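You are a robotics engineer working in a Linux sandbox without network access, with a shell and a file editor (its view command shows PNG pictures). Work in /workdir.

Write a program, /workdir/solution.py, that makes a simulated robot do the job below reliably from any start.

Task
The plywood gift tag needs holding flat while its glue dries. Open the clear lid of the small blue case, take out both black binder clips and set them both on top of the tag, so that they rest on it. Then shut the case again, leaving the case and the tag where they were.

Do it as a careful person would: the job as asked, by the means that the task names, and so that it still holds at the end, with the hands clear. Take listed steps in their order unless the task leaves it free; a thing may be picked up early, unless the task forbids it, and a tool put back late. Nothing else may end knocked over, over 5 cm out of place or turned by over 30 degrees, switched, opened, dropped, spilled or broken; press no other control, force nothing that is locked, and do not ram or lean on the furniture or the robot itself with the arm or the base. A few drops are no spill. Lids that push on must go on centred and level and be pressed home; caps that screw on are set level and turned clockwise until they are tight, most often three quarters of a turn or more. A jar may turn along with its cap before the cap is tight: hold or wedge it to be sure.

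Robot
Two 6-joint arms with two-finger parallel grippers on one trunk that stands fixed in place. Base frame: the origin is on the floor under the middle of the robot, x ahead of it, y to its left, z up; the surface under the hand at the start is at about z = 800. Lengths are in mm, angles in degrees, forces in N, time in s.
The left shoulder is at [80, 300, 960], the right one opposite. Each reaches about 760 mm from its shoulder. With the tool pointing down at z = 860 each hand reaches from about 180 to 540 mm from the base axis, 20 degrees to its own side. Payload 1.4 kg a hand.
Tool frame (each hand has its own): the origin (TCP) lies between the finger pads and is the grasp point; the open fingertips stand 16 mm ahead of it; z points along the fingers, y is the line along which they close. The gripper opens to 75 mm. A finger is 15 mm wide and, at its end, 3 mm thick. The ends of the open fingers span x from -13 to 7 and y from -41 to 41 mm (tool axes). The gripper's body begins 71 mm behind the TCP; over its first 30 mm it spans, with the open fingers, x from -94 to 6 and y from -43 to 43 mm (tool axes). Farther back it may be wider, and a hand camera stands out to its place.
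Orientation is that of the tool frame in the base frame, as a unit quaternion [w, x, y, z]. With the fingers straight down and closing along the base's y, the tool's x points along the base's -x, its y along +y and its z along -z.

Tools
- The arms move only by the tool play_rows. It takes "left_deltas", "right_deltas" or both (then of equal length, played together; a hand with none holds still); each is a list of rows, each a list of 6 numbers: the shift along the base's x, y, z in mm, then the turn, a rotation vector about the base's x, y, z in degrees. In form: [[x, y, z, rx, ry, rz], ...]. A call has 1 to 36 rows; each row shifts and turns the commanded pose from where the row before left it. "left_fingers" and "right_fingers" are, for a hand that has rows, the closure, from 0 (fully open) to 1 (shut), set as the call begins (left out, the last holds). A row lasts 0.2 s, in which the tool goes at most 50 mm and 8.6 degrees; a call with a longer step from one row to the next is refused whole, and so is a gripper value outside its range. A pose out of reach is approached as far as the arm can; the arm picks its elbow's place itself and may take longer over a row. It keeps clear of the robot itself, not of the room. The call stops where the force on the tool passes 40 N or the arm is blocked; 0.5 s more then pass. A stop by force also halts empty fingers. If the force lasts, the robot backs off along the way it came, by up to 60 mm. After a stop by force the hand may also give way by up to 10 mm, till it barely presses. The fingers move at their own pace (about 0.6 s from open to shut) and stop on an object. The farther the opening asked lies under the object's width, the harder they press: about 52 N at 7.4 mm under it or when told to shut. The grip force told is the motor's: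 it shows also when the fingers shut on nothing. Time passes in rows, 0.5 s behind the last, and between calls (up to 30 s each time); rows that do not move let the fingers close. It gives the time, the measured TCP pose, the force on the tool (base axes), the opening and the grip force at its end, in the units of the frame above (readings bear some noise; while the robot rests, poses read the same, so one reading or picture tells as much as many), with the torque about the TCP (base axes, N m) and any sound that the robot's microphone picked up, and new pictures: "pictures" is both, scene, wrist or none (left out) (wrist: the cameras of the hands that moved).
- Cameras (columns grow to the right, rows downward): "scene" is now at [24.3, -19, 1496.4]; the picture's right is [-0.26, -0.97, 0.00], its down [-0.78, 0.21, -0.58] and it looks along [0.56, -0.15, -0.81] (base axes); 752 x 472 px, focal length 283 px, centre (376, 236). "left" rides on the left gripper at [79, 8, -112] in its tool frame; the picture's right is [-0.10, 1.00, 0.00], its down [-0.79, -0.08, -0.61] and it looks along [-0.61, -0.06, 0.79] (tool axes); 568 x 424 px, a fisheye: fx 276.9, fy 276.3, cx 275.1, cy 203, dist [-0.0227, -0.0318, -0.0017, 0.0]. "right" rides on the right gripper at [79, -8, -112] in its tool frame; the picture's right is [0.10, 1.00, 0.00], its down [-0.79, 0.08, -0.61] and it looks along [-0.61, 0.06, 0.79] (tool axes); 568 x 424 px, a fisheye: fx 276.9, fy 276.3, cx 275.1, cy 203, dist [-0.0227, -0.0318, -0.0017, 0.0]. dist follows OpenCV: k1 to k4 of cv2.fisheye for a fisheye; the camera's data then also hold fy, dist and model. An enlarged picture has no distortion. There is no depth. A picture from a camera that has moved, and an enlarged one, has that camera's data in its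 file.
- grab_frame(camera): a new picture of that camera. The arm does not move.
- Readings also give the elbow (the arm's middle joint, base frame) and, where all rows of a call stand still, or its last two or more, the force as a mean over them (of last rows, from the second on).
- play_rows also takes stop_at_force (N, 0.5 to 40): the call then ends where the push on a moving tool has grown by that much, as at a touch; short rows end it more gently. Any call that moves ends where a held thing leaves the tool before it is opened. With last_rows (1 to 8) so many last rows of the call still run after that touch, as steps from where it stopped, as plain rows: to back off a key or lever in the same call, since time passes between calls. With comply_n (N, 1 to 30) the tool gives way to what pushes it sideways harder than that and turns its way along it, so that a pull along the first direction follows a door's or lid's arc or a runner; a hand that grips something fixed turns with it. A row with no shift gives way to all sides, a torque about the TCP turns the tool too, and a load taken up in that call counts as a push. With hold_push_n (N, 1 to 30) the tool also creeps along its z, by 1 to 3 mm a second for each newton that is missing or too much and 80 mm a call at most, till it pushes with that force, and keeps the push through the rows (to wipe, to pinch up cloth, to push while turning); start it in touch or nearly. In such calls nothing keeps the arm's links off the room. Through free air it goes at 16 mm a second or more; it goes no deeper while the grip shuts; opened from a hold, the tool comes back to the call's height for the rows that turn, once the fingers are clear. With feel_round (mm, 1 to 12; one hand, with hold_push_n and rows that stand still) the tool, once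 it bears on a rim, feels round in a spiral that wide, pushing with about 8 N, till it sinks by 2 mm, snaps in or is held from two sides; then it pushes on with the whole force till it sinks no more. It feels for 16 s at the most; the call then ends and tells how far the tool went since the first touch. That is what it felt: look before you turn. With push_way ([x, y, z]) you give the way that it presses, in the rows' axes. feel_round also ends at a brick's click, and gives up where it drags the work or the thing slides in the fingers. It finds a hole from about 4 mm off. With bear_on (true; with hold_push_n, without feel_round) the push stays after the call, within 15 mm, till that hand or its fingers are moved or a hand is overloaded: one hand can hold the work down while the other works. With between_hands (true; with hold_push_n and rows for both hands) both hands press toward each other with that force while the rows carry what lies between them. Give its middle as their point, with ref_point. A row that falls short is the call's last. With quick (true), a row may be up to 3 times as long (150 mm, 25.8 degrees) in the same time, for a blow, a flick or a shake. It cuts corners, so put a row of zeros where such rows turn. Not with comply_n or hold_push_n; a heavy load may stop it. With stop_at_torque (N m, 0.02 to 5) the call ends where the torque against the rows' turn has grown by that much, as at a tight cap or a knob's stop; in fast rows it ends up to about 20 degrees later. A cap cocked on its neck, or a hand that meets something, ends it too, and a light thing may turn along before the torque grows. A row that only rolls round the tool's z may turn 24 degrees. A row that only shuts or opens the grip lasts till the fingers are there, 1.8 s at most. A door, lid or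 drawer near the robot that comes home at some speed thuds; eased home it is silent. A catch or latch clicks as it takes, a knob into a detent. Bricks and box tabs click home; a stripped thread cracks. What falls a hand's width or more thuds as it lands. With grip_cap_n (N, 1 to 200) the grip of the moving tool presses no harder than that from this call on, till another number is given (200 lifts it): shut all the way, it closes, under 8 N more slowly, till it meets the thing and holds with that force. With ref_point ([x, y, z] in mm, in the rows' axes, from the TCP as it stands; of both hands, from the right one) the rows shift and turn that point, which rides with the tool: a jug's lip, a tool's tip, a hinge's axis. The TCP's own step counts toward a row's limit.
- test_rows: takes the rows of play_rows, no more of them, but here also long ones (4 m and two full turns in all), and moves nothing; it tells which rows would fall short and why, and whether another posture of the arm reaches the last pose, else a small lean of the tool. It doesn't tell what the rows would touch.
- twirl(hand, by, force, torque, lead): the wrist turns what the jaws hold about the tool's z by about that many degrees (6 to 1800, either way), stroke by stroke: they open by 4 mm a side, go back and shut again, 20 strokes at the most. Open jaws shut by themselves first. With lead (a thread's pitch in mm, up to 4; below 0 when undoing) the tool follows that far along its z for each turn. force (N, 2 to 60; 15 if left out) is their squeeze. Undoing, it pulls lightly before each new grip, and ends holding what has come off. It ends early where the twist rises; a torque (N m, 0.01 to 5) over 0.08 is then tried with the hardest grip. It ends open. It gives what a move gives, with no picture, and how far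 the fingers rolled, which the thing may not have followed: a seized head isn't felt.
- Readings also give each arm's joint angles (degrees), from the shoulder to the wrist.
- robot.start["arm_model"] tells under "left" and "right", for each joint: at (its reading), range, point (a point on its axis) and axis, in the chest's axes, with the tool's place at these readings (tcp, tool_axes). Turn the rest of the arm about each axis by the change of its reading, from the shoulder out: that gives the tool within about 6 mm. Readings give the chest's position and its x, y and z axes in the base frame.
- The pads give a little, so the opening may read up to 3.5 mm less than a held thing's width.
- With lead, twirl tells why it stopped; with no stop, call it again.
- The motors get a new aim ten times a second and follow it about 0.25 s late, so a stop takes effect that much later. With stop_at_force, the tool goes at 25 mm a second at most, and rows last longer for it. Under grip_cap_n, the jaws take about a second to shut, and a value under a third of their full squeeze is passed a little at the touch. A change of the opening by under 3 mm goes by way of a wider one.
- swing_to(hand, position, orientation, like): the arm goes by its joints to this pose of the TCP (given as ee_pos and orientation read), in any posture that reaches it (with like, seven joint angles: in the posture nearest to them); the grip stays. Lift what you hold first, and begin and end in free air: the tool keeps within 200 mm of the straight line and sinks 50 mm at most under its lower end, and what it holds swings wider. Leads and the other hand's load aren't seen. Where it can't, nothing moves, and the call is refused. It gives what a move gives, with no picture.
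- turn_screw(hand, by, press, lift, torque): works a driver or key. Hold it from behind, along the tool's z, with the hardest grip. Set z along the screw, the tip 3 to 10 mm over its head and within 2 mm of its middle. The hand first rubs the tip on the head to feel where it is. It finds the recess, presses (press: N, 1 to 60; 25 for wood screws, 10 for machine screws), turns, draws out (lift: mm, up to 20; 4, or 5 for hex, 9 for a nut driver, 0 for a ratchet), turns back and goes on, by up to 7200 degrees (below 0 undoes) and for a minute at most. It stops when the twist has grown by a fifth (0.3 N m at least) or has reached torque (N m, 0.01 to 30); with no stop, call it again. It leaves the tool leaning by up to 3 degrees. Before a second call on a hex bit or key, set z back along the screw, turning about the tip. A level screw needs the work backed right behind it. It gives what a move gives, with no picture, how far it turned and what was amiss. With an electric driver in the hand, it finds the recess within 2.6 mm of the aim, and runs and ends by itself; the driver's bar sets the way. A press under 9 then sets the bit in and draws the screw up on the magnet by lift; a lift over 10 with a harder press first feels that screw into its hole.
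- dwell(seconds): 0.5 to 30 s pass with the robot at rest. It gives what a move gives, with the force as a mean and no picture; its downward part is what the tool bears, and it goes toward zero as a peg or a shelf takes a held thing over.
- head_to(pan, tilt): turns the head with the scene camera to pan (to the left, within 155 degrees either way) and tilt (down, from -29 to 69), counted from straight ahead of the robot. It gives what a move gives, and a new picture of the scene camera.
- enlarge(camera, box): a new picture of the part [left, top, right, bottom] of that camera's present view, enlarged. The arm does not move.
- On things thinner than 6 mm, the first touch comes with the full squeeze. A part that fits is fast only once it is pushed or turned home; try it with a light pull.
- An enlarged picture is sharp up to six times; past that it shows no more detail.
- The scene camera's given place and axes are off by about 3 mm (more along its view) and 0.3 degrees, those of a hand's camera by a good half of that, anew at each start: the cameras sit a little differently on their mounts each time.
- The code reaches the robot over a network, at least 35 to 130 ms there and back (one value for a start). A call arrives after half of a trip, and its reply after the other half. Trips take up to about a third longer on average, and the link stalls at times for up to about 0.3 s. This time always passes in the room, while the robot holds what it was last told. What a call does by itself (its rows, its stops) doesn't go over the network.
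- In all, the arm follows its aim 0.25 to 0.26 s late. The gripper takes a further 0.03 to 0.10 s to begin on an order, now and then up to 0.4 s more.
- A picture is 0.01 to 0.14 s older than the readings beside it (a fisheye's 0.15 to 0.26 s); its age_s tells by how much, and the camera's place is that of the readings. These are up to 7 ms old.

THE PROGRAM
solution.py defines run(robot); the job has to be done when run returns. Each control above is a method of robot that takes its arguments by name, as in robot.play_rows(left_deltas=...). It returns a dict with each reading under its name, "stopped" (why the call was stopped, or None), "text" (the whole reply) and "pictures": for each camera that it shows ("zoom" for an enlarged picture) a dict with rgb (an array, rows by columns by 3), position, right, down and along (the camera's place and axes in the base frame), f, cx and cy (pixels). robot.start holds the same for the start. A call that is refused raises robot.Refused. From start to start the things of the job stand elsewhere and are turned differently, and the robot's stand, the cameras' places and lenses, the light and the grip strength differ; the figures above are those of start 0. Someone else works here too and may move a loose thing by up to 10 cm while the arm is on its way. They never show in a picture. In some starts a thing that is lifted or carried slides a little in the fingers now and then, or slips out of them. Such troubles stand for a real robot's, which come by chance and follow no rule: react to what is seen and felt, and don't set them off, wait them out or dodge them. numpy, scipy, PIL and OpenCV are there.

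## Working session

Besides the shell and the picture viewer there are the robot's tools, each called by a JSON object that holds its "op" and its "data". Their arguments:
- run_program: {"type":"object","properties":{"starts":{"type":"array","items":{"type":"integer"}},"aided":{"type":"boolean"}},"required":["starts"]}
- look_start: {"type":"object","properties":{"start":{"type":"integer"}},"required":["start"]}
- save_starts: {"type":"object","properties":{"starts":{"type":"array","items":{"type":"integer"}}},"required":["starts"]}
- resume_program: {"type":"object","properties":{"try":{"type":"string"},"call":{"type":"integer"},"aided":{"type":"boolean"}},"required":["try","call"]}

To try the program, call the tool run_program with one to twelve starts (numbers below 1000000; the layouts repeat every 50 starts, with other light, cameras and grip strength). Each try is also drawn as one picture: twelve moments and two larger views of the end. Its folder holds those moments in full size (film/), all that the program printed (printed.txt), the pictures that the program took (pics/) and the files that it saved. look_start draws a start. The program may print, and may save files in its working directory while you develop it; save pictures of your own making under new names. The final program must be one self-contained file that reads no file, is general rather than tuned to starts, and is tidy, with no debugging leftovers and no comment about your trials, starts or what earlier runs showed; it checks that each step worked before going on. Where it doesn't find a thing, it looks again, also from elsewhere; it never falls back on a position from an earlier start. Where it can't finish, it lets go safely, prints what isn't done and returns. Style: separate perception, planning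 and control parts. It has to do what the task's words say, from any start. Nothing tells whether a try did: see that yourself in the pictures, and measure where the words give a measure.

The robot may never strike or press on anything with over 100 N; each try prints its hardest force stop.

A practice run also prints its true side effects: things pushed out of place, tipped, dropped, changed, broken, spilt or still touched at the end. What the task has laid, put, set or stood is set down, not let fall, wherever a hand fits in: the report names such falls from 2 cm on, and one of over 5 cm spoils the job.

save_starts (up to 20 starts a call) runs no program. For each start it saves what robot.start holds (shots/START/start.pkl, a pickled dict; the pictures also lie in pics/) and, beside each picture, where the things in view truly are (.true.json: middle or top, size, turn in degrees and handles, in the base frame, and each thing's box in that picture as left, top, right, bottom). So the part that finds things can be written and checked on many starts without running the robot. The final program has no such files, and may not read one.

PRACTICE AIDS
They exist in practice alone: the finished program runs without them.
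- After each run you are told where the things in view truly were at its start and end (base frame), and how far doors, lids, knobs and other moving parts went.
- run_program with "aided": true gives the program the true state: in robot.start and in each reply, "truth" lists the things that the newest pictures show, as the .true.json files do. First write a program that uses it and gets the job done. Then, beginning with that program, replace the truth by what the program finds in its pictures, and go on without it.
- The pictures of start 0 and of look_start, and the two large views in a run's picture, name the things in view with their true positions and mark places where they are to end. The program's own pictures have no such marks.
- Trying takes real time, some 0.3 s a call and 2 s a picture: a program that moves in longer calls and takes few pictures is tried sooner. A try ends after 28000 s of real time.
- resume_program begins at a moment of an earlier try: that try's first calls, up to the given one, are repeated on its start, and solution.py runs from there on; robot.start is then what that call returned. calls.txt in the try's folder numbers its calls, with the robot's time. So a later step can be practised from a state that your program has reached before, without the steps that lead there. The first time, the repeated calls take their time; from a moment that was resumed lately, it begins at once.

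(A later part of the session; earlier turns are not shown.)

```bash
cd /workdir; ls dev; wc -l dev/p*.py; cat dev/b.sh; cat dev/p0_head.py dev/p5_plan.py
```

```text
b.sh
dbg.py
dbg2.py
droptest.py
e.py
e0.py
e1.py
e2.py
e3.py
e4.py
e5.py
e6.py
e7.py
h0.py
held.pkl
kin.py
lidtest.py
off.py
p0_head.py
p1_geom.py
p2_things.py
p3_percept.py
p4_find.py
p5_plan.py
p6_control.py
plot.py
replay.py
sm.py
sub.py
t1.py
t10.py
t11.py
t12.py
t13.py
t14.py
t15.py
t16.py
t17.py
t18.py
t19.py
t2.py
t20.py
t21.py
t22.py
t23.py
t24.py
t25.py
t26.py
t27.py
t28.py
t3.py
t30.py
t31.py
t32.py
t33.py
t34.py
t35.py
t36.py
t37.py
t38.py
t39.py
t4.py
t40.py
t41.py
t42.py
t43.py
t44.py
t45.py
t46.py
t47.py
t48.py
t49.py
t5.py
t50.py
t51.py
t52.py
t53.py
t54.py
t55.py
t56.py
t57.py
t58.py
t59.py
t6.py
t60.py
t61.py
t62.py
t7.py
t8.py
t9.py
vis0.py
vis1.py
x1.py
   10 dev/p0_head.py
  167 dev/p1_geom.py
  122 dev/p2_things.py
  301 dev/p3_percept.py
  260 dev/p4_find.py
  319 dev/p5_plan.py
  327 dev/p6_control.py
   11 dev/plot.py
 1517 total
#!/bin/sh
cd /workdir/dev
if [ "$1" = final ]; then cat p0_head.py p1_geom.py p2_things.py p3_percept.py p4_find.py p5_plan.py p6_control.py > ../solution.py
else cat p1_geom.py p2_things.py p3_percept.py p4_find.py p5_plan.py p6_control.py dbg2.py > ../solution.py; fi
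python3 -m py_compile ../solution.py && echo built
"""Opens the blue case, sets its two binder clips on the plywood tag, and shuts the case again.

Perception  The head camera finds the case, the lid's angle, the tag and the clips, and maps the table's wood grain.
            A hand's camera matches that grain to tell where the hand truly is.
Planning    Chooses hand, grip and way for the lid and for each clip, within reach and clear of the other things.
Control     Looks, does the step that the scene calls for, and looks again, till the job is seen to be done.

Lengths are in mm and poses are 4 x 4 matrices in the base frame, unless said otherwise.
"""

# ---------------------------------------------------------------- planning: keeping clear
# A block is a frame, half its size in x and y, and the height of its top; it reaches all the way down.

STEP, HOVER = 14.0, 32.0
PICK_OPENING, RELEASE_OPENING, LID_OPENING = 41.0, 38.0, 48.0
TABLE_BLOCK = (np.eye(4), (2000, 2000), TABLE + TAG_Z)


def clip_blocks(clip):
    return [(clip @ flat(-16.3, 0, 0, 0), (10.7, 16), clip[2, 3] + 17),
            (clip @ flat(-3.5, 0, 0, 0), (2.5, 10), clip[2, 3] + 8),
            (clip @ flat(12, 0, 0, 0), (13, 6.8), clip[2, 3] + 8)]


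def blocks_of(scene):
    case, wall, rim = scene.case, CASE_WALL / 2, TABLE + CASE_Z
    blocks = [(case @ flat(s * (CASE_X - wall), 0, 0, 0), (wall, CASE_Y), rim) for s in (1, -1)]
    blocks += [(case @ flat(0, s * (CASE_Y - wall), 0, 0), (CASE_X, wall), rim) for s in (1, -1)]
    slope = np.radians(scene.lid)
    for radius in np.arange(5, TAB_END, 10):
        x, y, z = lid_point(case, scene.lid, radius)
        half = (5 * abs(np.cos(slope)) + 1, CASE_Y if radius < LID_LENGTH else TAB_WIDTH / 2)
        blocks.append((flat(x, y, yaw_of(case)), half, z + 5 * np.sin(slope) + 1))
    return blocks + [block for clip in scene.clips for block in clip_blocks(clip)]


def clearance(points, blocks):
    """The least distance of a set of points, or of each of several sets, from the blocks."""
    least = np.full(points.shape[:-2], 1e3)
    for frame, half, top in blocks:
        gaps = np.concatenate([np.abs(apply(inverse(frame), points)[..., :2]) - half, points[..., 2:] - top], -1)
        distances = np.linalg.norm(np.maximum(gaps, 0), axis=-1) + np.minimum(gaps.max(-1), 0)
        least = np.minimum(least, distances.min(-1))
    return least


def raised(T, height):
    return shifted(T, [0, 0, height])


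def reaches(model, poses, room=5):
    joints = None
    for T in poses:
        joints = model.joints_for(T, joints, room)
        if joints is None:
            return False
    return True


def route(model, stops, body, blocks, margin, ceiling=1100.0):
    """Poses through the stops, as the joints would go, lifted just enough to keep the body clear; or None."""
    start, goal = stops[0], stops[-1]
    joints = [model.joints_for(T, room=-3) for T in stops]
    if any(q is None for q in joints):
        return None
    poses = [start]
    for A, B, first, last in zip(stops, stops[1:], joints, joints[1:]):
        length = max(np.linalg.norm(B[:3, 3] - A[:3, 3]), 160 * np.linalg.norm(turn_between(A, B)))
        poses += [model.pose_at(q) for q in np.linspace(first, last, int(length / STEP) + 2)[1:]]
    heights, floors = np.arange(min(start[2, 3], goal[2, 3]), max(ceiling, start[2, 3], goal[2, 3]) + 1), []
    for T in poses:
        points = apply(T, body) - [0, 0, T[2, 3]]
        if clearance(points + [0, 0, heights[-1]], blocks) < margin:
            return None
        floors.append(heights[bisect_left(heights, margin, key=lambda z: clearance(points + [0, 0, z], blocks))])
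    apart = np.maximum(np.abs(np.subtract.outer(*[np.arange(len(poses))] * 2)) - 3, 0)
    levels = np.maximum((floors - 0.5 * STEP * apart).max(1), np.linspace(start[2, 3], goal[2, 3], len(poses)))
    poses = [raised(T, z - T[2, 3]) for T, z in zip(poses, levels)]
    path = straight(start, poses[0], 7) + poses[1:] + straight(poses[-1], goal, 7)
    return path if reaches(model, path, 2) else None


def passage(model, start, goal, opening, blocks):
    """A way for an empty hand over the things, drawn back toward the robot at either end if need be; or None."""
    for margin in (12, 7, 3):
        for first, last in ((0, 0), (0, 45), (45, 0), (45, 45), (90, 90)):
            detour = [shifted(end, [-back, 0, 0]) for end, back in ((start, first), (goal, last)) if back]
            path = route(model, [start, *detour, goal], hand_points(opening), blocks + [TABLE_BLOCK], margin)
            if path:
                return path
    return None


def straight(start, goal, pace):
    """Poses on the straight way to the goal, at most pace mm apart, easing off at the end."""
    length = max(np.linalg.norm(goal[:3, 3] - start[:3, 3]), 220 * np.linalg.norm(turn_between(start, goal)))
    left, step, path = 0.0, min(pace, 1.5), []
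    while not path or left < length:
        path.append(blend(start, goal, 1 - left / max(length, 1e-6)))
        left, step = left + step, min(pace, 2.2 * step)
    return path[::-1]


# ---------------------------------------------------------------- planning: the lid
# The case is light and slides at a touch. So the lid is lifted on one finger, slid under its tab. To shut it, the
# open fingers draw it forward as far as it stays up by itself; from there it is let down by its tab, held lightly.

LID_SHUT, LID_RESTS, LID_PINCHED, LID_OPEN = 5.0, 72.0, 79.0, 105.0


@dataclass
class Stroke:
    """A swing of the lid to an angle: the way, in the case's frame, of one point of the left hand."""

    lid: float
    way: list
    point: tuple
    pitches: tuple
    entry: tuple = (0, 0, HOVER)
    roll: float = 0.0
    pinch: bool = False

    def path(self, case, hand, pitch):
        """The hand's poses, from where it hovers before the way to the way's end."""
        side = 1 if hand == "left" else -1
        return [tool_pose(position, yaw_of(case), pitch, np.multiply(self.point, (1, side, 1)), side * self.roll)
                for position in apply(case, [np.add(self.way[0], self.entry), *self.way])]


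def sweep(first, last, easing):
    """Angles from the first to the last, ever closer together toward the end."""
    left, angles = 0.0, []
    while left < abs(last - first):
        angles.append(last - np.sign(last - first) * left)
        left += min(3, 0.4 + easing * left)
    return [first, *angles[::-1]]


def arc(angles, radii):
    """Points of the lid at these angles, in the case's frame."""
    return [lid_point(np.eye(4), angle, radius) for angle, radius in np.broadcast(angles, radii)]


def opening_stroke(lid):
    """The tab's edge rides on the finger without sliding, till the lid is steeper than the finger and meets its tip."""
    angles = np.array(sweep(0 if lid < LID_SHUT else lid - 15, LID_OPEN, 0.6))
    way = [edge + (6, 0, -3.5) for edge in arc(angles[angles < 30], TAB_END)]
    way += arc(angles[angles >= 30], np.interp(angles[angles >= 30], (45, 85), (TAB_END - 7, LID_LENGTH - 11)))
    way = [way[0] - (0, 0, depth) for depth in (8, 5.5, 3) if lid < LID_SHUT] + way
    return Stroke(LID_OPEN, way, (0, -LID_OPENING / 2, TIP[2]), (60, 55, 65, 70), (-28, 0, 16), roll=90)


def closing_stroke(lid):
    if lid < LID_PINCHED:
        return Stroke(0, arc(sweep(lid, -0.5, 0.08), TAB_END - 2), (-2, 0, 14), (30, 35, 40, 45, 50), pinch=True)
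    return Stroke(LID_RESTS, arc(sweep(lid + 12, LID_RESTS, 0.6), LID_LENGTH), (6, 0, 2), tuple(range(20, 60, 5)))


def lookout(case):
    """Where a hand's camera sees the case well, clear of the lid at any angle."""
    return tool_pose(apply(case, [-62, 0, 70]), yaw_of(case), 30, TIP)


def plan_stroke(models, case, stroke):
    """The hand, and the pitch, for a stroke."""
    for room in (7, 3):
        for hand, model in models.items():
            for pitch in stroke.pitches:
                path = stroke.path(case, hand, pitch)
                if reaches(model, [lookout(case), raised(path[0], 15), *path, raised(path[-1], HOVER + 5)], room):
                    return hand, pitch
    raise Trouble("no hand reaches the lid")


# ---------------------------------------------------------------- planning: the clips

# Points of a clip, and how far outside the tag's outline each may lie while the clip rests on the tag.
FOOTING = np.array([[0, 0, 0], [-17, 0, 0], [-26.5, 0, 0], [-26.5, 16, 0], [-26.5, -16, 0], [24, 0, 0]])
LEEWAY = np.array([-6, -4, 4, 9, 9, 13])
# Where the second clip can lie from the first, with room for the fingers between.
NEIGHBOURS = [(x, side * y, 0) for x, y in ((0, 46), (-10, 46), (-20, 46), (-36, 29), (-42, 28)) for side in (1, -1)]
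ROOMY = 5.0


@dataclass
class Grip:
    """A hold across a clip's width: the hand's pitch, its heading from the handles', and how far the clip has slid."""

    hand: str
    pitch: float
    heading: float
    sag: float = 0.0

    def tool(self, clip):
        tip = apply(clip, [-17.5, 0, 2.5 + 6 * np.sin(np.radians(self.pitch)) + self.sag])
        return tool_pose(tip, yaw_of(clip) + self.heading, self.pitch, TIP)

    def held(self):
        """The clip's pose in the tool frame."""
        return inverse(self.tool(np.eye(4)))

    def body(self):
        """Points of the hand and of the clip in it, with room for the clip to slide."""
        return np.vstack([hand_points(CLIP_WIDTH), apply(self.held(), CLIP_UNDERSIDE - [0, 0, 7])])


GRIPS = [Grip(hand, pitch, heading)
         for heading in (0, 180) for pitch in (20, 25, 15, 30, 10, 35, 5, 0, 40) for hand in ("left", "right")]


def slack(tag, footings):
    """By how many mm a clip could be off and still rest on the tag, from its footing points."""
    return (LEEWAY - off_tag(apply(inverse(tag), footings))).min(-1)


def rests_on(tag, clip):
    return slack(tag, apply(clip, FOOTING)) > 0


def merit(tag, footings):
    """The slack of places on the tag, as far as it is of use, and less for those far from the tag's middle."""
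    off_middle = np.linalg.norm(footings[..., 0, :2] - tag[:2, 3], axis=-1)
    return np.minimum(slack(tag, footings), ROOMY + 2) - 0.2 * np.maximum(off_middle - 22, 0)


def slots(scene, tabletop):
    """Places on the tag for the next clip, best first: a score, and its pose with that of a clip still to follow."""
    tag, found = scene.tag, []
    taken = [block for clip in scene.clips if rests_on(tag, clip) for block in clip_blocks(clip)]
    spots = apply(tag, lattice(np.arange(-37.5, 38, 1.5), np.arange(-19.5, 20, 1.5), [TAG_Z]))
    body = np.vstack([apply(Grip("", 20, way).tool(np.eye(4)), hand_points(RELEASE_OPENING)) for way in (0, 180)]
                     + [CLIP_UNDERSIDE])
    body = body[body[:, 2] < 20]
    for yaw in yaw_of(tag) + np.arange(0, 360, 10):
        turned = flat(0, 0, yaw, 0)
        scores = merit(tag, spots[:, None] + apply(turned, FOOTING))
        near, scores = spots[scores > 0], scores[scores > 0]
        if taken:
            options = [(clearance(near[:, None] + apply(turned, body), taken), [(0, 0, 0)])]
        else:
            options = [(merit(tag, near[:, None] + apply(turned, FOOTING + step)), [(0, 0, 0), step])
                       for step in NEIGHBOURS]
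        for others, steps in options:
            values = np.minimum(scores, others)
            best = (values + 0.01 * slack(tag, near[:, None] + apply(turned, FOOTING))).argmax()
            if values[best] > 1:
                found.append((values[best], [shifted(turned, near[best] + apply(turned, step)) for step in steps]))
    found = [(score if all(tabletop.free(apply(place, FOOTING)) for place in places) else min(score, 1.5), places)
             for score, places in found]
    return sorted(found, key=lambda entry: -entry[0])


class ClipPlanner:
    """Finds how to bring one clip to the tag: at once, or by way of a place on the table for a better grip."""

    # Degrees to spare in the joints, mm to spare on the way, and the least score of the place on the tag.
    DEMANDS = ((7, 8, ROOMY + 1), (7, 8, ROOMY - 1.5), (4, 8, ROOMY - 1.5), (7, 8, 1), (3, 8, 1), (3, 1, 1))

    def __init__(self, models, scene, tabletop):
        """The scene holds the other clip only."""
        self.models, self.scene, self.tabletop, self.blocks = models, scene, tabletop, blocks_of(scene)
        self.slots = slots(scene, tabletop)
        self.spare, self.margin, _ = self.DEMANDS[0]

    def room(self, grip, clip, opening=PICK_OPENING):
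        """The hand's clearance when it holds a clip lying there; far below zero where it does not reach."""
        tool = grip.tool(clip)
        if not reaches(self.models[grip.hand], [tool, raised(tool, HOVER + 10)], self.spare):
            return -1e3
        return clearance(apply(tool, hand_points(opening)), self.blocks)

    def carry(self, grip, start, place, height=48):
        """A way for a held clip to above a place, no higher than height, round the lid if need be; or None."""
        goal, back = raised(grip.tool(place), 24), -self.scene.case[:3, 0]
        ceiling = grip.tool(flat(0, 0, 0))[2, 3] + height
        lifted = raised(start, ceiling - 5 - start[2, 3])
        for detour in ([], [shifted(lifted, 30 * back)], [shifted(lifted, 50 * back), shifted(goal, 40 * back)]):
            path = route(self.models[grip.hand], [start, *detour, goal], grip.body(), self.blocks + [TABLE_BLOCK],
                         self.margin, ceiling)
            if path:
                return path
        return None

    def slot_for(self, grip, least, start=None):
        """The best place on the tag for this grip, if one scores at least so much."""
        for score, places in self.slots:
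            if score < least:
                break
            if (all(self.room(grip, place, RELEASE_OPENING) > min(score, 3) - 1 for place in places)
                    and (start is None or self.carry(grip, start, places[0]))):
                return places[0]
        return None

    def relay(self, clip, picks, placers):
        """A grip and a bare place on the table from which one of the placers can take the clip on."""
        spots = [spot for spot in self.tabletop.bare if clearance(spot[None], self.blocks) > 45
                 and off_tag(apply(inverse(self.scene.tag), spot)) > 45 and np.linalg.norm(spot - clip[:3, 3]) > 30]
        spots.sort(key=lambda spot: sum(np.linalg.norm(spot - thing[:3, 3]) ** 2 for thing in (clip, self.scene.tag)))
        for spot in spots[:60]:
            for yaw in (0, -20, 20, -45, 45, -70, 70):
                place = flat(*spot[:2], yaw)
                if any(self.room(grip, place) > 10 for grip in placers):
                    for grip in picks[:4]:
                        if self.room(grip, place) > 10 and self.carry(grip, grip.tool(clip), place):
                            return grip, place
        return None

    def attempt(self, clip, least):
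        """A grip on the clip and where to set it down, toward a place on the tag that scores so much; or None."""
        rooms = [self.room(grip, clip) for grip in GRIPS]
        picks = [grip for grip, room in zip(GRIPS, rooms) if room > max(min(max(rooms), 4.5) - 1, -3)]
        for grip in picks:
            slot = self.slot_for(grip, least, grip.tool(clip))
            if slot is not None:
                return grip, slot
        if not picks or least > ROOMY:
            return None
        placers = list(islice((grip for grip in GRIPS if self.slot_for(grip, least) is not None), 4))
        return self.relay(clip, picks, placers) if placers else None

    def plan(self, clip):
        """The grip on the clip, and where to set it down; with less to spare if there is no easy way."""
        for spare, margin, least in self.DEMANDS:
            self.spare, self.margin = spare, margin
            way = self.attempt(clip, least)
            if way:
                return way
        raise Trouble("no hand can bring a clip from where it lies to the tag")
```

```bash
cd /workdir; cat dev/p1_geom.py dev/p2_things.py dev/p6_control.py
```

```text
from bisect import bisect_left
from contextlib import suppress
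from dataclasses import dataclass, replace
from itertools import islice

import cv2
import numpy as np
from scipy.optimize import least_squares, nnls
from scipy.spatial.transform import Rotation

# ---------------------------------------------------------------- geometry

TABLE = 800.0


class Trouble(Exception):
    """A step could not be done."""


class Lost(Exception):
    """A thing could not be found."""


def pose(rotation, position):
    T = np.eye(4)
    T[:3, :3] = rotation
    T[:3, 3] = position
    return T


def turn(vector):
    """Rotation matrix of a rotation vector in radians."""
    return cv2.Rodrigues(np.asarray(vector, float))[0]


def turn_between(A, B):
    """Rotation vector, in base axes, that turns pose A into pose B."""
    return Rotation.from_matrix(B[:3, :3] @ A[:3, :3].T).as_rotvec()


def apply(T, points):
    return np.asarray(points, float) @ T[:3, :3].T + T[:3, 3]


def inverse(T):
    return pose(T[:3, :3].T, -T[:3, :3].T @ T[:3, 3])


def shifted(T, shift):
    return pose(T[:3, :3], T[:3, 3] + shift)


def nudged(T, change):
    """The pose shifted by the first three values and turned by the last three."""
    return pose(turn(change[3:]) @ T[:3, :3], T[:3, 3] + change[:3])


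def flat(x, y, yaw, z=TABLE):
    """Pose of a thing that lies flat; yaw in degrees."""
    return pose(turn([0, 0, np.radians(yaw)]), [x, y, z])


def yaw_of(T):
    return np.degrees(np.arctan2(T[1, 0], T[0, 0]))


def blend(A, B, share):
    return pose(turn(share * turn_between(A, B)) @ A[:3, :3], A[:3, 3] + share * (B[:3, 3] - A[:3, 3]))


def tool_pose(position, yaw, pitch, point=(0, 0, 0), roll=0):
    """The tool heading along yaw, leaning forward by pitch and rolled about itself, with its point at position."""
    R = Rotation.from_euler("ZYZ", [yaw, 180 - pitch, roll], degrees=True).as_matrix()
    return pose(R, np.asarray(position, float) - R @ np.asarray(point, float))


def lattice(*values):
    """All combinations of the values, one a row."""
    return np.stack(np.meshgrid(*values, indexing="ij"), -1).reshape(-1, len(values)).astype(float)


class Chain:
    """Kinematics of one arm, in radians and in the base frame."""

    def __init__(self, start, hand):
        model = start["arm_model"][hand]
        self.used = [i for i, axis in enumerate(model["axis"]) if np.any(axis)]
        chest = pose(np.array(start["chest axes"]).T, start["chest position"])
        self.rest = np.radians(np.array(model["at"])[self.used])
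        self.limits = np.radians(np.array(model["range"])[self.used])
        self.points = apply(chest, np.array(model["point"])[self.used])
        axes = np.array(model["axis"])[self.used] @ chest[:3, :3].T
        self.axes = axes / np.linalg.norm(axes, axis=1, keepdims=True)
        self.tool = chest @ pose(Rotation.from_matrix(np.array(model["tool_axes"]).T).as_matrix(), model["tcp"])

    def links(self, q):
        """The tool's pose, and a point and the direction of each joint's axis."""
        T, points, axes = np.eye(4), [], []
        for point, axis, angle in zip(self.points, self.axes, q - self.rest):
            points.append(apply(T, point))
            axes.append(T[:3, :3] @ axis)
            R = turn(axis * angle)
            T = T @ pose(R, point - R @ point)
        return T @ self.tool, np.array(points), np.array(axes)

    def forward(self, q):
        return self.links(q)[0]

    def levers(self, q):
        """How the tool's position changes with each joint."""
        T, points, axes = self.links(q)
        return np.cross(axes, T[:3, 3] - points).T

    def solve(self, goal, q=None):
        """Joint angles that reach the pose, or None."""
        q = self.rest if q is None else q
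        weight = np.array([1, 1, 1, 200, 200, 200.0])
        for _ in range(30):
            T, points, axes = self.links(q)
            miss = weight * np.r_[goal[:3, 3] - T[:3, 3], turn_between(T, goal)]
            if np.linalg.norm(miss) < 0.02:
                return q
            J = weight[:, None] * np.vstack([np.cross(axes, T[:3, 3] - points).T, axes.T])
            step = np.linalg.solve(J.T @ J + 25 * np.eye(len(q)), J.T @ miss)
            q = q + step * min(1, 0.4 / np.abs(step).max())
        return None

    def room(self, q):
        """Degrees left to the nearest joint limit; less with the elbow near straight, where the arm sways."""
        spare = np.degrees(np.minimum(q - self.limits[:, 0], self.limits[:, 1] - q)).min()
        return min(spare, (np.degrees(q[2]) - 28) / 2.5)


class TrueChain:
    """Where the tool truly is at given joint readings: an offset in each joint, and a shift of the whole."""

    def __init__(self, chain):
        self.chain = chain
        self.sightings, self.fault, self.leftover = [], np.zeros(9), (np.eye(3), np.zeros(3))

    def modelled(self, joints, fault):
        return shifted(self.chain.forward(joints + fault[:6]), fault[6:])

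    def pose_at(self, joints):
        T = self.modelled(joints, self.fault)
        return pose(self.leftover[0] @ T[:3, :3], T[:3, 3] + self.leftover[1])

    def joints_for(self, goal, near=None, room=2):
        """The joint readings at which the tool stands at the goal, with room degrees to spare; or None."""
        T = pose(self.leftover[0].T @ goal[:3, :3], goal[:3, 3] - self.leftover[1] - self.fault[6:])
        joints = self.chain.solve(T, (self.chain.rest if near is None else near) + self.fault[:6])
        return None if joints is None or self.chain.room(joints - self.fault[:6]) < room else joints - self.fault[:6]

    def learn(self, joints, seen):
        """Takes in where the tool was seen to stand at these readings."""
        self.sightings.append((joints, seen))

        def misses(fault):
            pairs = [(self.modelled(q, fault), T) for q, T in self.sightings[-12:]]
            return np.r_[np.ravel([np.r_[T[:3, 3] - M[:3, 3], 200 * turn_between(M, T)] for M, T in pairs]),
                         fault[:6] / np.radians([0.7, 0.7, 1, 3, 3, 3]), fault[6:] / 15]

        self.fault = least_squares(misses, self.fault, loss="soft_l1", x_scale=[0.01] * 6 + [3] * 3).x
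        model = self.modelled(joints, self.fault)
        self.leftover = (turn(turn_between(model, seen)), seen[:3, 3] - model[:3, 3])


# ---------------------------------------------------------------- the things' shapes
# Each thing's frame has its origin under its middle, on what it stands on.

UP = (0, 0, 1)


class Wireframe:
    """Points along a thing's edges, from lines of corners, each with the normal of the face it borders."""

    def __init__(self, lines, spacing):
        rows = []
        for corners, normal in lines:
            corners = np.array(corners, float)
            for a, b in zip(corners, corners[1:]):
                length = np.linalg.norm(b - a)
                count = max(1, round(length / spacing))
                rows += [(a + (b - a) * (k + 0.5) / count, (b - a) / length, normal) for k in range(count)]
        self.points, self.directions, self.normals = np.array(rows).transpose(1, 0, 2)


def prism(corners, height):
    """Edge lines of an upright prism over corners given anticlockwise."""
    sides = list(zip(corners, corners[1:] + corners[:1]))
    return [([(*a, height), (*b, height)], UP) for a, b in sides] + [
        ([(*a, height), (*a, 0), (*b, 0), (*b, height)], (b[1] - a[1], a[0] - b[0], 0)) for a, b in sides]


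def rectangle(x, y):
    return [(-x, -y), (x, -y), (x, y), (-x, y)]


# The case: x runs from the tab toward the hinge.
CASE_X, CASE_Y, CASE_Z, CASE_WALL = 45.0, 60.0, 30.0, 2.2
CASE_BODY = lattice((-CASE_X, CASE_X), (-CASE_Y, CASE_Y), (0, CASE_Z))
CASE_MOUTH = lattice((CASE_WALL - CASE_X, CASE_X - CASE_WALL), (CASE_WALL - CASE_Y, CASE_Y - CASE_WALL), (CASE_Z,))
CASE_EDGES = Wireframe(prism(rectangle(CASE_X, CASE_Y), CASE_Z)
                       + prism(rectangle(CASE_X - CASE_WALL, CASE_Y - CASE_WALL), CASE_Z)[:4], 4)
HINGE = np.array([46.0, 0.0, 31.0])
HINGE_BAR = np.array([HINGE + [2.5 * np.cos(a), y, 2.5 * np.sin(a)]
                      for a in np.arange(0, 6.28, 0.785) for y in (-50, 50)])
LID_LENGTH, TAB_END, TAB_WIDTH = 91.0, 99.2, 32.0
TAB_EDGES = Wireframe([([(-45, 16, 32), (-53.2, 16, 32), (-53.2, -16, 32), (-45, -16, 32)], UP)], 1)

# A clip: x runs from its spine toward the wire handles; it lies on the spine's edge and the handles' tip.
CLIP_WIDTH = 32.0
SPINE_TOP, SPINE_FOOT, PLATE_END, JAW = (-25.1, 16.3), (-26.9, 0.7), (-9.8, 14.6), (-5.7, 6.5)
HANDLE = [(-5.7, 12, 7), (-1, 5.5, 6.3), (21, 6, 3.8), (24.3, 3, 3.5)]


def clip_line(*corners):
    return [(x, side * CLIP_WIDTH / 2, z) for (x, z), side in corners]


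CLIP_EDGES = Wireframe(
    [(clip_line((SPINE_TOP, 1), (PLATE_END, 1), (PLATE_END, -1), (SPINE_TOP, -1), (SPINE_TOP, 1)), UP),
     (clip_line((SPINE_TOP, 1), (SPINE_FOOT, 1), (SPINE_FOOT, -1), (SPINE_TOP, -1)), (-1, 0, 0.1)),
     (clip_line((JAW, 1), (JAW, -1)), (0.9, 0, 0.4)),
     (HANDLE + [(x, -y, z) for x, y, z in HANDLE[::-1]], UP)]
    + [(clip_line((SPINE_TOP, s), (JAW, s), (SPINE_FOOT, s)), (0, s, 0)) for s in (1, -1)], 2)
CLIP_PLATE = np.array([-17.5, 0, 15.5])
CLIP_UNDERSIDE = np.vstack([lattice(np.linspace(-27, -6, 5), np.linspace(-16, 16, 7), [0]),
                            lattice(np.linspace(-1, 25, 6), (-6, 6), [0])])
CLIP_SOLID = np.vstack([CLIP_EDGES.points, CLIP_UNDERSIDE])

# The tag: x runs toward the end with the hole.
TAG_Z = 3.0
TAG_CORNERS = [(-42, -24), (32, -24), (42, -14), (42, 14), (32, 24), (-42, 24)]
TAG_EDGES = Wireframe([(line, normal) for line, normal in prism(TAG_CORNERS, TAG_Z)[:6]]
                      + [(line[1:3], normal) for line, normal in prism(TAG_CORNERS, TAG_Z)[6:]]
                      + [([(33 + 2.5 * np.cos(a), 2.5 * np.sin(a), TAG_Z) for a in np.linspace(0, 6.28, 9)], UP)], 3)


# The hand, in the tool frame.
FULL_OPENING = 75.0
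TIP = (0, 0, 16)
HOUSING = np.vstack([lattice(np.linspace(-94, 6, 8), np.linspace(-43, 43, 7), (-71, -101)),
                     lattice(np.linspace(61, 97, 4), np.linspace(-26, 26, 5), (-94, -130))])


def finger(opening, side):
    """Points on both faces of a finger."""
    return np.array([(x, side * (opening / 2 + y), TIP[2] - back)
                     for back in (0, 4, 8, 13, 18, 24, 30, 38, 48, 60, 75)
                     for x in np.linspace(-5.5 - 1.07 * back, 6, 3 + min(back, 30) // 4)
                     for y in (0, np.interp(back, (0, 27, 75), (2.6, 7, 24)))])


def hand_points(opening):
    return np.vstack([finger(opening, 1), finger(opening, -1), HOUSING])


@dataclass
class Scene:
    """The poses of the things, and the lid's angle."""

    case: np.ndarray
    lid: float
    tag: np.ndarray
    clips: list


def lid_point(case, angle, radius, across=0.0):
    """The point of the lid at that distance from the hinge."""
    angle = np.radians(angle)
    return apply(case, HINGE + [-radius * np.cos(angle), across, radius * np.sin(angle)])


def off_tag(points):
    """How far points, given in the tag's frame, lie outside its outline; negative inside."""
    x, y = points[..., 0], np.abs(points[..., 1])
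    return np.max([np.abs(x) - 42, y - 24, (x + y - 56) / np.sqrt(2)], 0)


def in_case(case, points):
    return (np.abs(apply(inverse(case), points)[..., :2]) < (CASE_X, CASE_Y)).all(-1)


def ground(case, tag, points):
    """The height of what a thing at these points would lie on."""
    return TABLE + 2.0 * in_case(case, points) + TAG_Z * (off_tag(apply(inverse(tag), points)) < 0)


# ---------------------------------------------------------------- control: one arm


class Arm:
    """Moves a hand to true poses, allowing for the friction in its joints."""

    LAG = np.radians([0.16, 0.7, 0.42, 0.25, 0.24, 0.22])
    LEVER = np.array([500, 500, 400, 240, 200, 60.0])

    def __init__(self, robot, hand):
        self.robot, self.hand = robot, hand
        self.chain = Chain(robot.start, hand)
        self.model = TrueChain(self.chain)
        self.read(robot.start)
        self.command, self.way, self.droop = self.joints, np.zeros(6), np.zeros(6)
        self.grip = None

    def read(self, reply):
        w, x, y, z = reply[f"{self.hand}_orientation"]
        self.reading = pose(Rotation.from_quat([x, y, z, w]).as_matrix(), reply[f"{self.hand}_ee_pos"])
        told = np.radians(np.array(reply[f"{self.hand}_joint angles"])[self.chain.used])
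        solved = self.chain.solve(self.reading, told)
        self.joints = told if solved is None else solved
        self.opening = reply[f"{self.hand}_grip_width"]

    def pose(self):
        return self.model.pose_at(self.joints)

    def miss(self, goal):
        return goal[:3, 3] - self.pose()[:3, 3]

    def play(self, commands, opening=None, **options):
        """Plays one row for each set of joint angles."""
        steps = [self.command]
        for joints in commands:
            A, B = self.chain.forward(steps[-1]), self.chain.forward(joints)
            size = max(np.linalg.norm(B[:3, 3] - A[:3, 3]) / 40, np.linalg.norm(turn_between(A, B)) / 0.13,
                       np.abs(joints - steps[-1])[:3].max() / 0.06)
            steps += list(np.linspace(steps[-1], joints, int(size) + 2)[1:])
        poses = [self.chain.forward(joints) for joints in steps]
        rows = [np.r_[B[:3, 3] - A[:3, 3], np.degrees(turn_between(A, B))].tolist() for A, B in zip(poses, poses[1:])]
        if opening is not None:
            options[f"{self.hand}_fingers"] = float(np.clip(1 - opening / FULL_OPENING, 0, 1))
        for first in range(0, len(rows), 36):
            try:
                reply = self.robot.play_rows(**{f"{self.hand}_deltas": rows[first:first + 36]}, **options)
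            except self.robot.Refused as refusal:
                raise Trouble(f"a move was refused ({refusal})") from refusal
            self.read(reply)
            if reply["stopped"]:
                self.read(self.robot.dwell(seconds=1.5))
                self.command, self.way, self.droop = self.joints, np.zeros(6), np.zeros(6)
                raise Trouble(f"the {self.hand} hand was stopped ({reply['stopped']})")
        self.command = commands[-1]

    def follow(self, path, **options):
        """Goes through true poses, one a row, with each joint's command ahead by what its friction holds back."""
        joints = mark = self.joints
        way, commands = self.way, []
        for goal in path:
            joints = self.model.joints_for(goal, joints, -3)
            if joints is None:
                raise Trouble(f"the {self.hand} hand cannot reach {goal[:3, 3].round()}")
            moved = np.abs(joints - mark) * self.LEVER > 0.25
            way, mark = np.where(moved, np.sign(joints - mark), way), np.where(moved, joints, mark)
            commands.append(joints + self.droop + self.LAG * way)
        self.way = way
        self.play(commands, **options)
        miss = np.clip(self.miss(path[-1]), -2, 2)
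        self.droop = 0.9 * self.droop + 0.25 * np.linalg.pinv(self.chain.levers(self.joints), 0.1) @ miss

    def move(self, goal, pace, **options):
        self.follow(straight(self.pose(), goal, pace), **options)

    def settle(self, goal, play=0.0):
        """Closes what is left of the way, but for so much play in height, with joints that need not reverse."""
        for _ in range(6):
            miss = self.miss(goal)
            miss[2] -= np.clip(miss[2], -play, play)
            if np.linalg.norm(miss) < 1.4:
                break
            way = np.where(self.way == 0, 1, self.way)
            J = self.chain.levers(self.joints) * way
            costs = np.diag([60.0] * 6 + [140.0] * 6)
            onward, back = nnls(np.vstack([np.hstack([J, -J]), costs]), np.r_[miss, np.zeros(12)])[0].reshape(2, 6)
            reverse = back * self.LEVER > 0.7
            command = self.command + way * (0.8 * onward - reverse * (0.8 * back + 1.5 * self.LAG))
            command = self.joints + self.droop + np.clip(command - self.joints - self.droop, -0.035, 0.035)
            self.way = np.where(reverse, -way, way)
            self.play([self.command + share * (command - self.command) for share in (0.5, 0.85, 1)])

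    def lower(self, goal, play=0.0):
        """Comes down to a pose that should be free."""
        self.move(goal, 5, stop_at_force=25)
        self.settle(goal, play)
        if np.linalg.norm(self.miss(goal)) > play + 5:
            raise Trouble(f"the {self.hand} hand met something on its way down")

    def open(self, opening):
        self.grip = None
        self.play([self.command] * 4, opening, grip_cap_n=200)

    def clasp(self, width, force):
        """Shuts the fingers on a thing of that width."""
        self.play([self.command] * 8, 0, grip_cap_n=force)
        self.check_hold(width)

    def holds(self, width):
        return width - 4 < self.opening < width + 2.5

    def check_hold(self, width):
        if not self.holds(width):
            raise Trouble(f"the {self.hand} hand does not hold what it should")


# ---------------------------------------------------------------- control: the job


class Job:
    """Looks, does the next thing that the scene calls for, and looks again, till all is done."""

    PARKS = ((360, 380, 900), (290, 400, 900), (330, 450, 920))
    STEPS, MISHAPS = 30, 10

    def __init__(self, robot):
        self.robot, self.eyes = robot, Eyes(robot)
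        self.arms = {hand: Arm(robot, hand) for hand in ("left", "right")}
        self.models = {hand: arm.model for hand, arm in self.arms.items()}
        self.scene, self.outlook, self.haunts, self.mapped = None, 0, [], True

    def prepare(self):
        first = {hand: arm.joints for hand, arm in self.arms.items()}
        for hand, arm in self.arms.items():
            self.eyes.calibrate(hand, arm.reading, arm.opening)
            self.park(arm)
        self.eyes.survey(self.outlook)
        for hand, model in self.models.items():
            _, tool = self.eyes.locate(hand, model.pose_at(first[hand]), self.robot.start["pictures"][hand])
            if tool is not None:
                model.learn(first[hand], tool)

    def travel(self, arm, goal, opening=None):
        """Takes an empty hand over the things to a pose."""
        blocks = blocks_of(self.scene) if self.scene else []
        path = passage(arm.model, arm.pose(), goal, max(arm.opening, opening or 0), blocks)
        if path is None:
            raise Trouble(f"the {arm.hand} hand finds no way to {goal[:3, 3].round()}")
        arm.follow(path, opening=opening)

    def parking(self, arm):
        x, y, z = self.PARKS[self.outlook % len(self.PARKS)]
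        return tool_pose((x, y if arm.hand == "left" else -y, z), 0, 0)

    def park(self, arm):
        if np.linalg.norm(arm.miss(self.parking(arm))) > 25:
            self.travel(arm, self.parking(arm))

    def let_go(self, arm, opening):
        """Opens the fingers and lifts them clear."""
        arm.open(opening)
        arm.move(raised(arm.pose(), HOVER), 7)

    def look(self):
        """Brings the scene up to date, with the hands out of the way; from elsewhere if something is missing."""
        last = self.scene
        emptied = last and sum(not in_case(last.case, clip[:3, 3]) for clip in last.clips) == 2
        for attempt in range(len(self.PARKS)):
            afresh = attempt > 0 or not self.mapped
            self.outlook += afresh
            for arm in self.arms.values():
                self.park(arm)
            if afresh:
                self.eyes.survey(self.outlook)
                self.mapped = True
            scene = self.eyes.look(last, self.haunts)
            if scene and (len(scene.clips) == 2 or (scene.lid < LID_OPEN - 10 and not emptied)):
                self.scene, self.haunts = scene, []
                return
        raise Lost("the case, the tag or a clip is not to be seen")

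    def sight(self, arm, needed=False):
        """Sets the hand's pose right by its camera, and gives that camera's view."""
        view, tool = self.eyes.locate(arm.hand, arm.pose())
        if tool is not None:
            arm.model.learn(arm.joints, tool)
        elif needed:
            self.mapped = False
            raise Trouble(f"the {arm.hand} hand's camera does not tell where it is")
        return view

    def confirm(self, arm, name, frame, guess, least):
        """A thing's pose by the hand's camera, if it is still where it was."""
        view = self.sight(arm, needed=True)
        solids = self.eyes.hand_solids(arm.hand, view, arm.opening)
        if frame is CLIP_EDGES:
            solids += near_walls(view, self.scene.case)
        found, score = Edges(view, guess[:3, 3], solids).fit(frame, guess, 6)
        if score < least:
            raise Trouble(f"the {name} is not where it was")
        return found

    def swing_lid(self, stroke):
        hand, pitch = plan_stroke(self.models, self.scene.case, stroke)
        arm = self.arms[hand]
        self.travel(arm, lookout(self.scene.case), LID_OPENING)
        case = self.scene.case = self.confirm(arm, "case", CASE_EDGES, self.scene.case, Eyes.CASE_SCORE)
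        hover, first, *path = stroke.path(case, hand, pitch)
        self.travel(arm, hover)
        self.sight(arm)
        arm.lower(first)
        if stroke.pinch:
            arm.clasp(TAB_WIDTH, 3)
        arm.follow(path)
        self.scene.lid = stroke.lid
        self.let_go(arm, LID_OPENING)

    def move_clip(self, clip):
        scene = self.scene
        rest = replace(scene, clips=[other for other in scene.clips if other is not clip])
        planner = ClipPlanner(self.models, rest, Tabletop(self.eyes.overview()))
        grip, place = planner.plan(clip)
        arm = self.arms[grip.hand]
        self.travel(arm, raised(grip.tool(clip), HOVER + 10), PICK_OPENING)
        clip = self.confirm(arm, "clip", CLIP_EDGES, clip, Eyes.CLIP_SCORE - 0.2)
        arm.lower(grip.tool(clip))
        arm.clasp(CLIP_WIDTH, 40)
        arm.grip, self.haunts = grip, [place]
        lifted = raised(grip.tool(clip), CASE_Z + 13 if in_case(scene.case, clip[:3, 3]) else 24)
        arm.move(lifted, 7)
        grip, place = self.deliver(arm, self.watch(arm, grip), planner, place)
        arm.lower(raised(grip.tool(place), 2), 0.7)
        scene.clips = rest.clips + [place]
        self.let_go(arm, RELEASE_OPENING)

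    def watch(self, arm, grip):
        """The grip as it is now, for a clip may slide in the fingers."""
        arm.check_hold(CLIP_WIDTH)
        sag = self.eyes.sag(arm.hand, arm.reading, arm.opening, replace(grip, sag=0).held())
        return grip if sag is None else replace(grip, sag=sag)

    def deliver(self, arm, grip, planner, place):
        """Carries the held clip to above its place; gives the grip, and the place by the hand's camera."""
        for _ in range(3):
            path = planner.carry(grip, arm.pose(), place) or planner.carry(grip, arm.pose(), place, 120)
            if path is None:
                raise Trouble("no way leads to the clip's place")
            arm.follow(path)
            grip = self.watch(arm, grip)
            view, tag = self.sight(arm), planner.scene.tag
            if not rests_on(tag, place):
                break
            edges = Edges(view, tag[:3, 3], self.eyes.hand_solids(arm.hand, view, arm.opening, grip.held()), 5)
            found, score = edges.fit(TAG_EDGES, tag, 6)
            if score > Eyes.TAG_SCORE - 0.1:
                return grip, found @ inverse(tag) @ place
            guess, _ = spot_tag(view, tag[:2, 3] - 120, tag[:2, 3] + 120)
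            found, score = (None, 0) if guess is None else fit_tag(edges, guess)
            if score < Eyes.TAG_SCORE:
                break
            self.scene.tag = found
            planner = ClipPlanner(self.models, replace(planner.scene, tag=found), planner.tabletop)
            slot = planner.slot_for(grip, 2, arm.pose())
            if slot is None:
                break
            place = slot
        return grip, place

    def withdraw(self):
        """After a mishap: sets down what a hand still holds, and lifts the hands clear."""
        for arm in self.arms.values():
            with suppress(Trouble):
                if arm.grip and arm.holds(CLIP_WIDTH):
                    clip = (arm.pose() @ arm.grip.held())[:3, 3]
                    height = clip[2] - ground(self.scene.case, self.scene.tag, clip)
                    arm.move(raised(arm.pose(), -height), 3, stop_at_force=8)
            with suppress(Trouble):
                if arm.opening < RELEASE_OPENING - 2 or arm.pose()[2, 3] < TABLE + CASE_Z + HOVER:
                    self.let_go(arm, max(arm.opening, PICK_OPENING))

    def next_step(self):
        """Does the next thing; tells whether there was any."""
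        scene = self.scene
        loose = [clip for clip in scene.clips if not rests_on(scene.tag, clip)]
        outside = [clip for clip in loose if not in_case(scene.case, clip[:3, 3])]
        if len(scene.clips) == 2 and not loose:
            if scene.lid < LID_SHUT:
                return False
            self.swing_lid(closing_stroke(scene.lid))
        elif outside:
            self.move_clip(outside[0])
        elif scene.lid < LID_OPEN - 10:
            self.swing_lid(opening_stroke(scene.lid))
        else:
            self.move_clip(min(loose, key=lambda clip: np.linalg.norm(clip[:3, 3] - scene.tag[:3, 3])))
        return True

    def do(self):
        self.prepare()
        mishaps = 0
        for _ in range(self.STEPS):
            try:
                self.look()
                if not self.next_step():
                    return
            except Trouble as trouble:
                mishaps += 1
                if mishaps > self.MISHAPS:
                    raise
                print("Looking again, as", trouble)
                self.withdraw()
        raise Trouble("the steps do not bring the job to its end")

    def left_undone(self):
        scene = self.scene
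        placed = sum(rests_on(scene.tag, clip) for clip in scene.clips) if scene else 0
        lid = "open" if scene and scene.lid > LID_SHUT else "shut"
        return f"{2 - placed} of the two clips not on the tag, the case {lid}"


def run(robot):
    job = Job(robot)
    try:
        job.do()
        print("Done: both clips rest on the tag and the case is shut.")
    except (Trouble, Lost, robot.Refused) as reason:
        job.withdraw()
        print(f"Not done, as {reason}. Last seen: {job.left_undone()}.")
```

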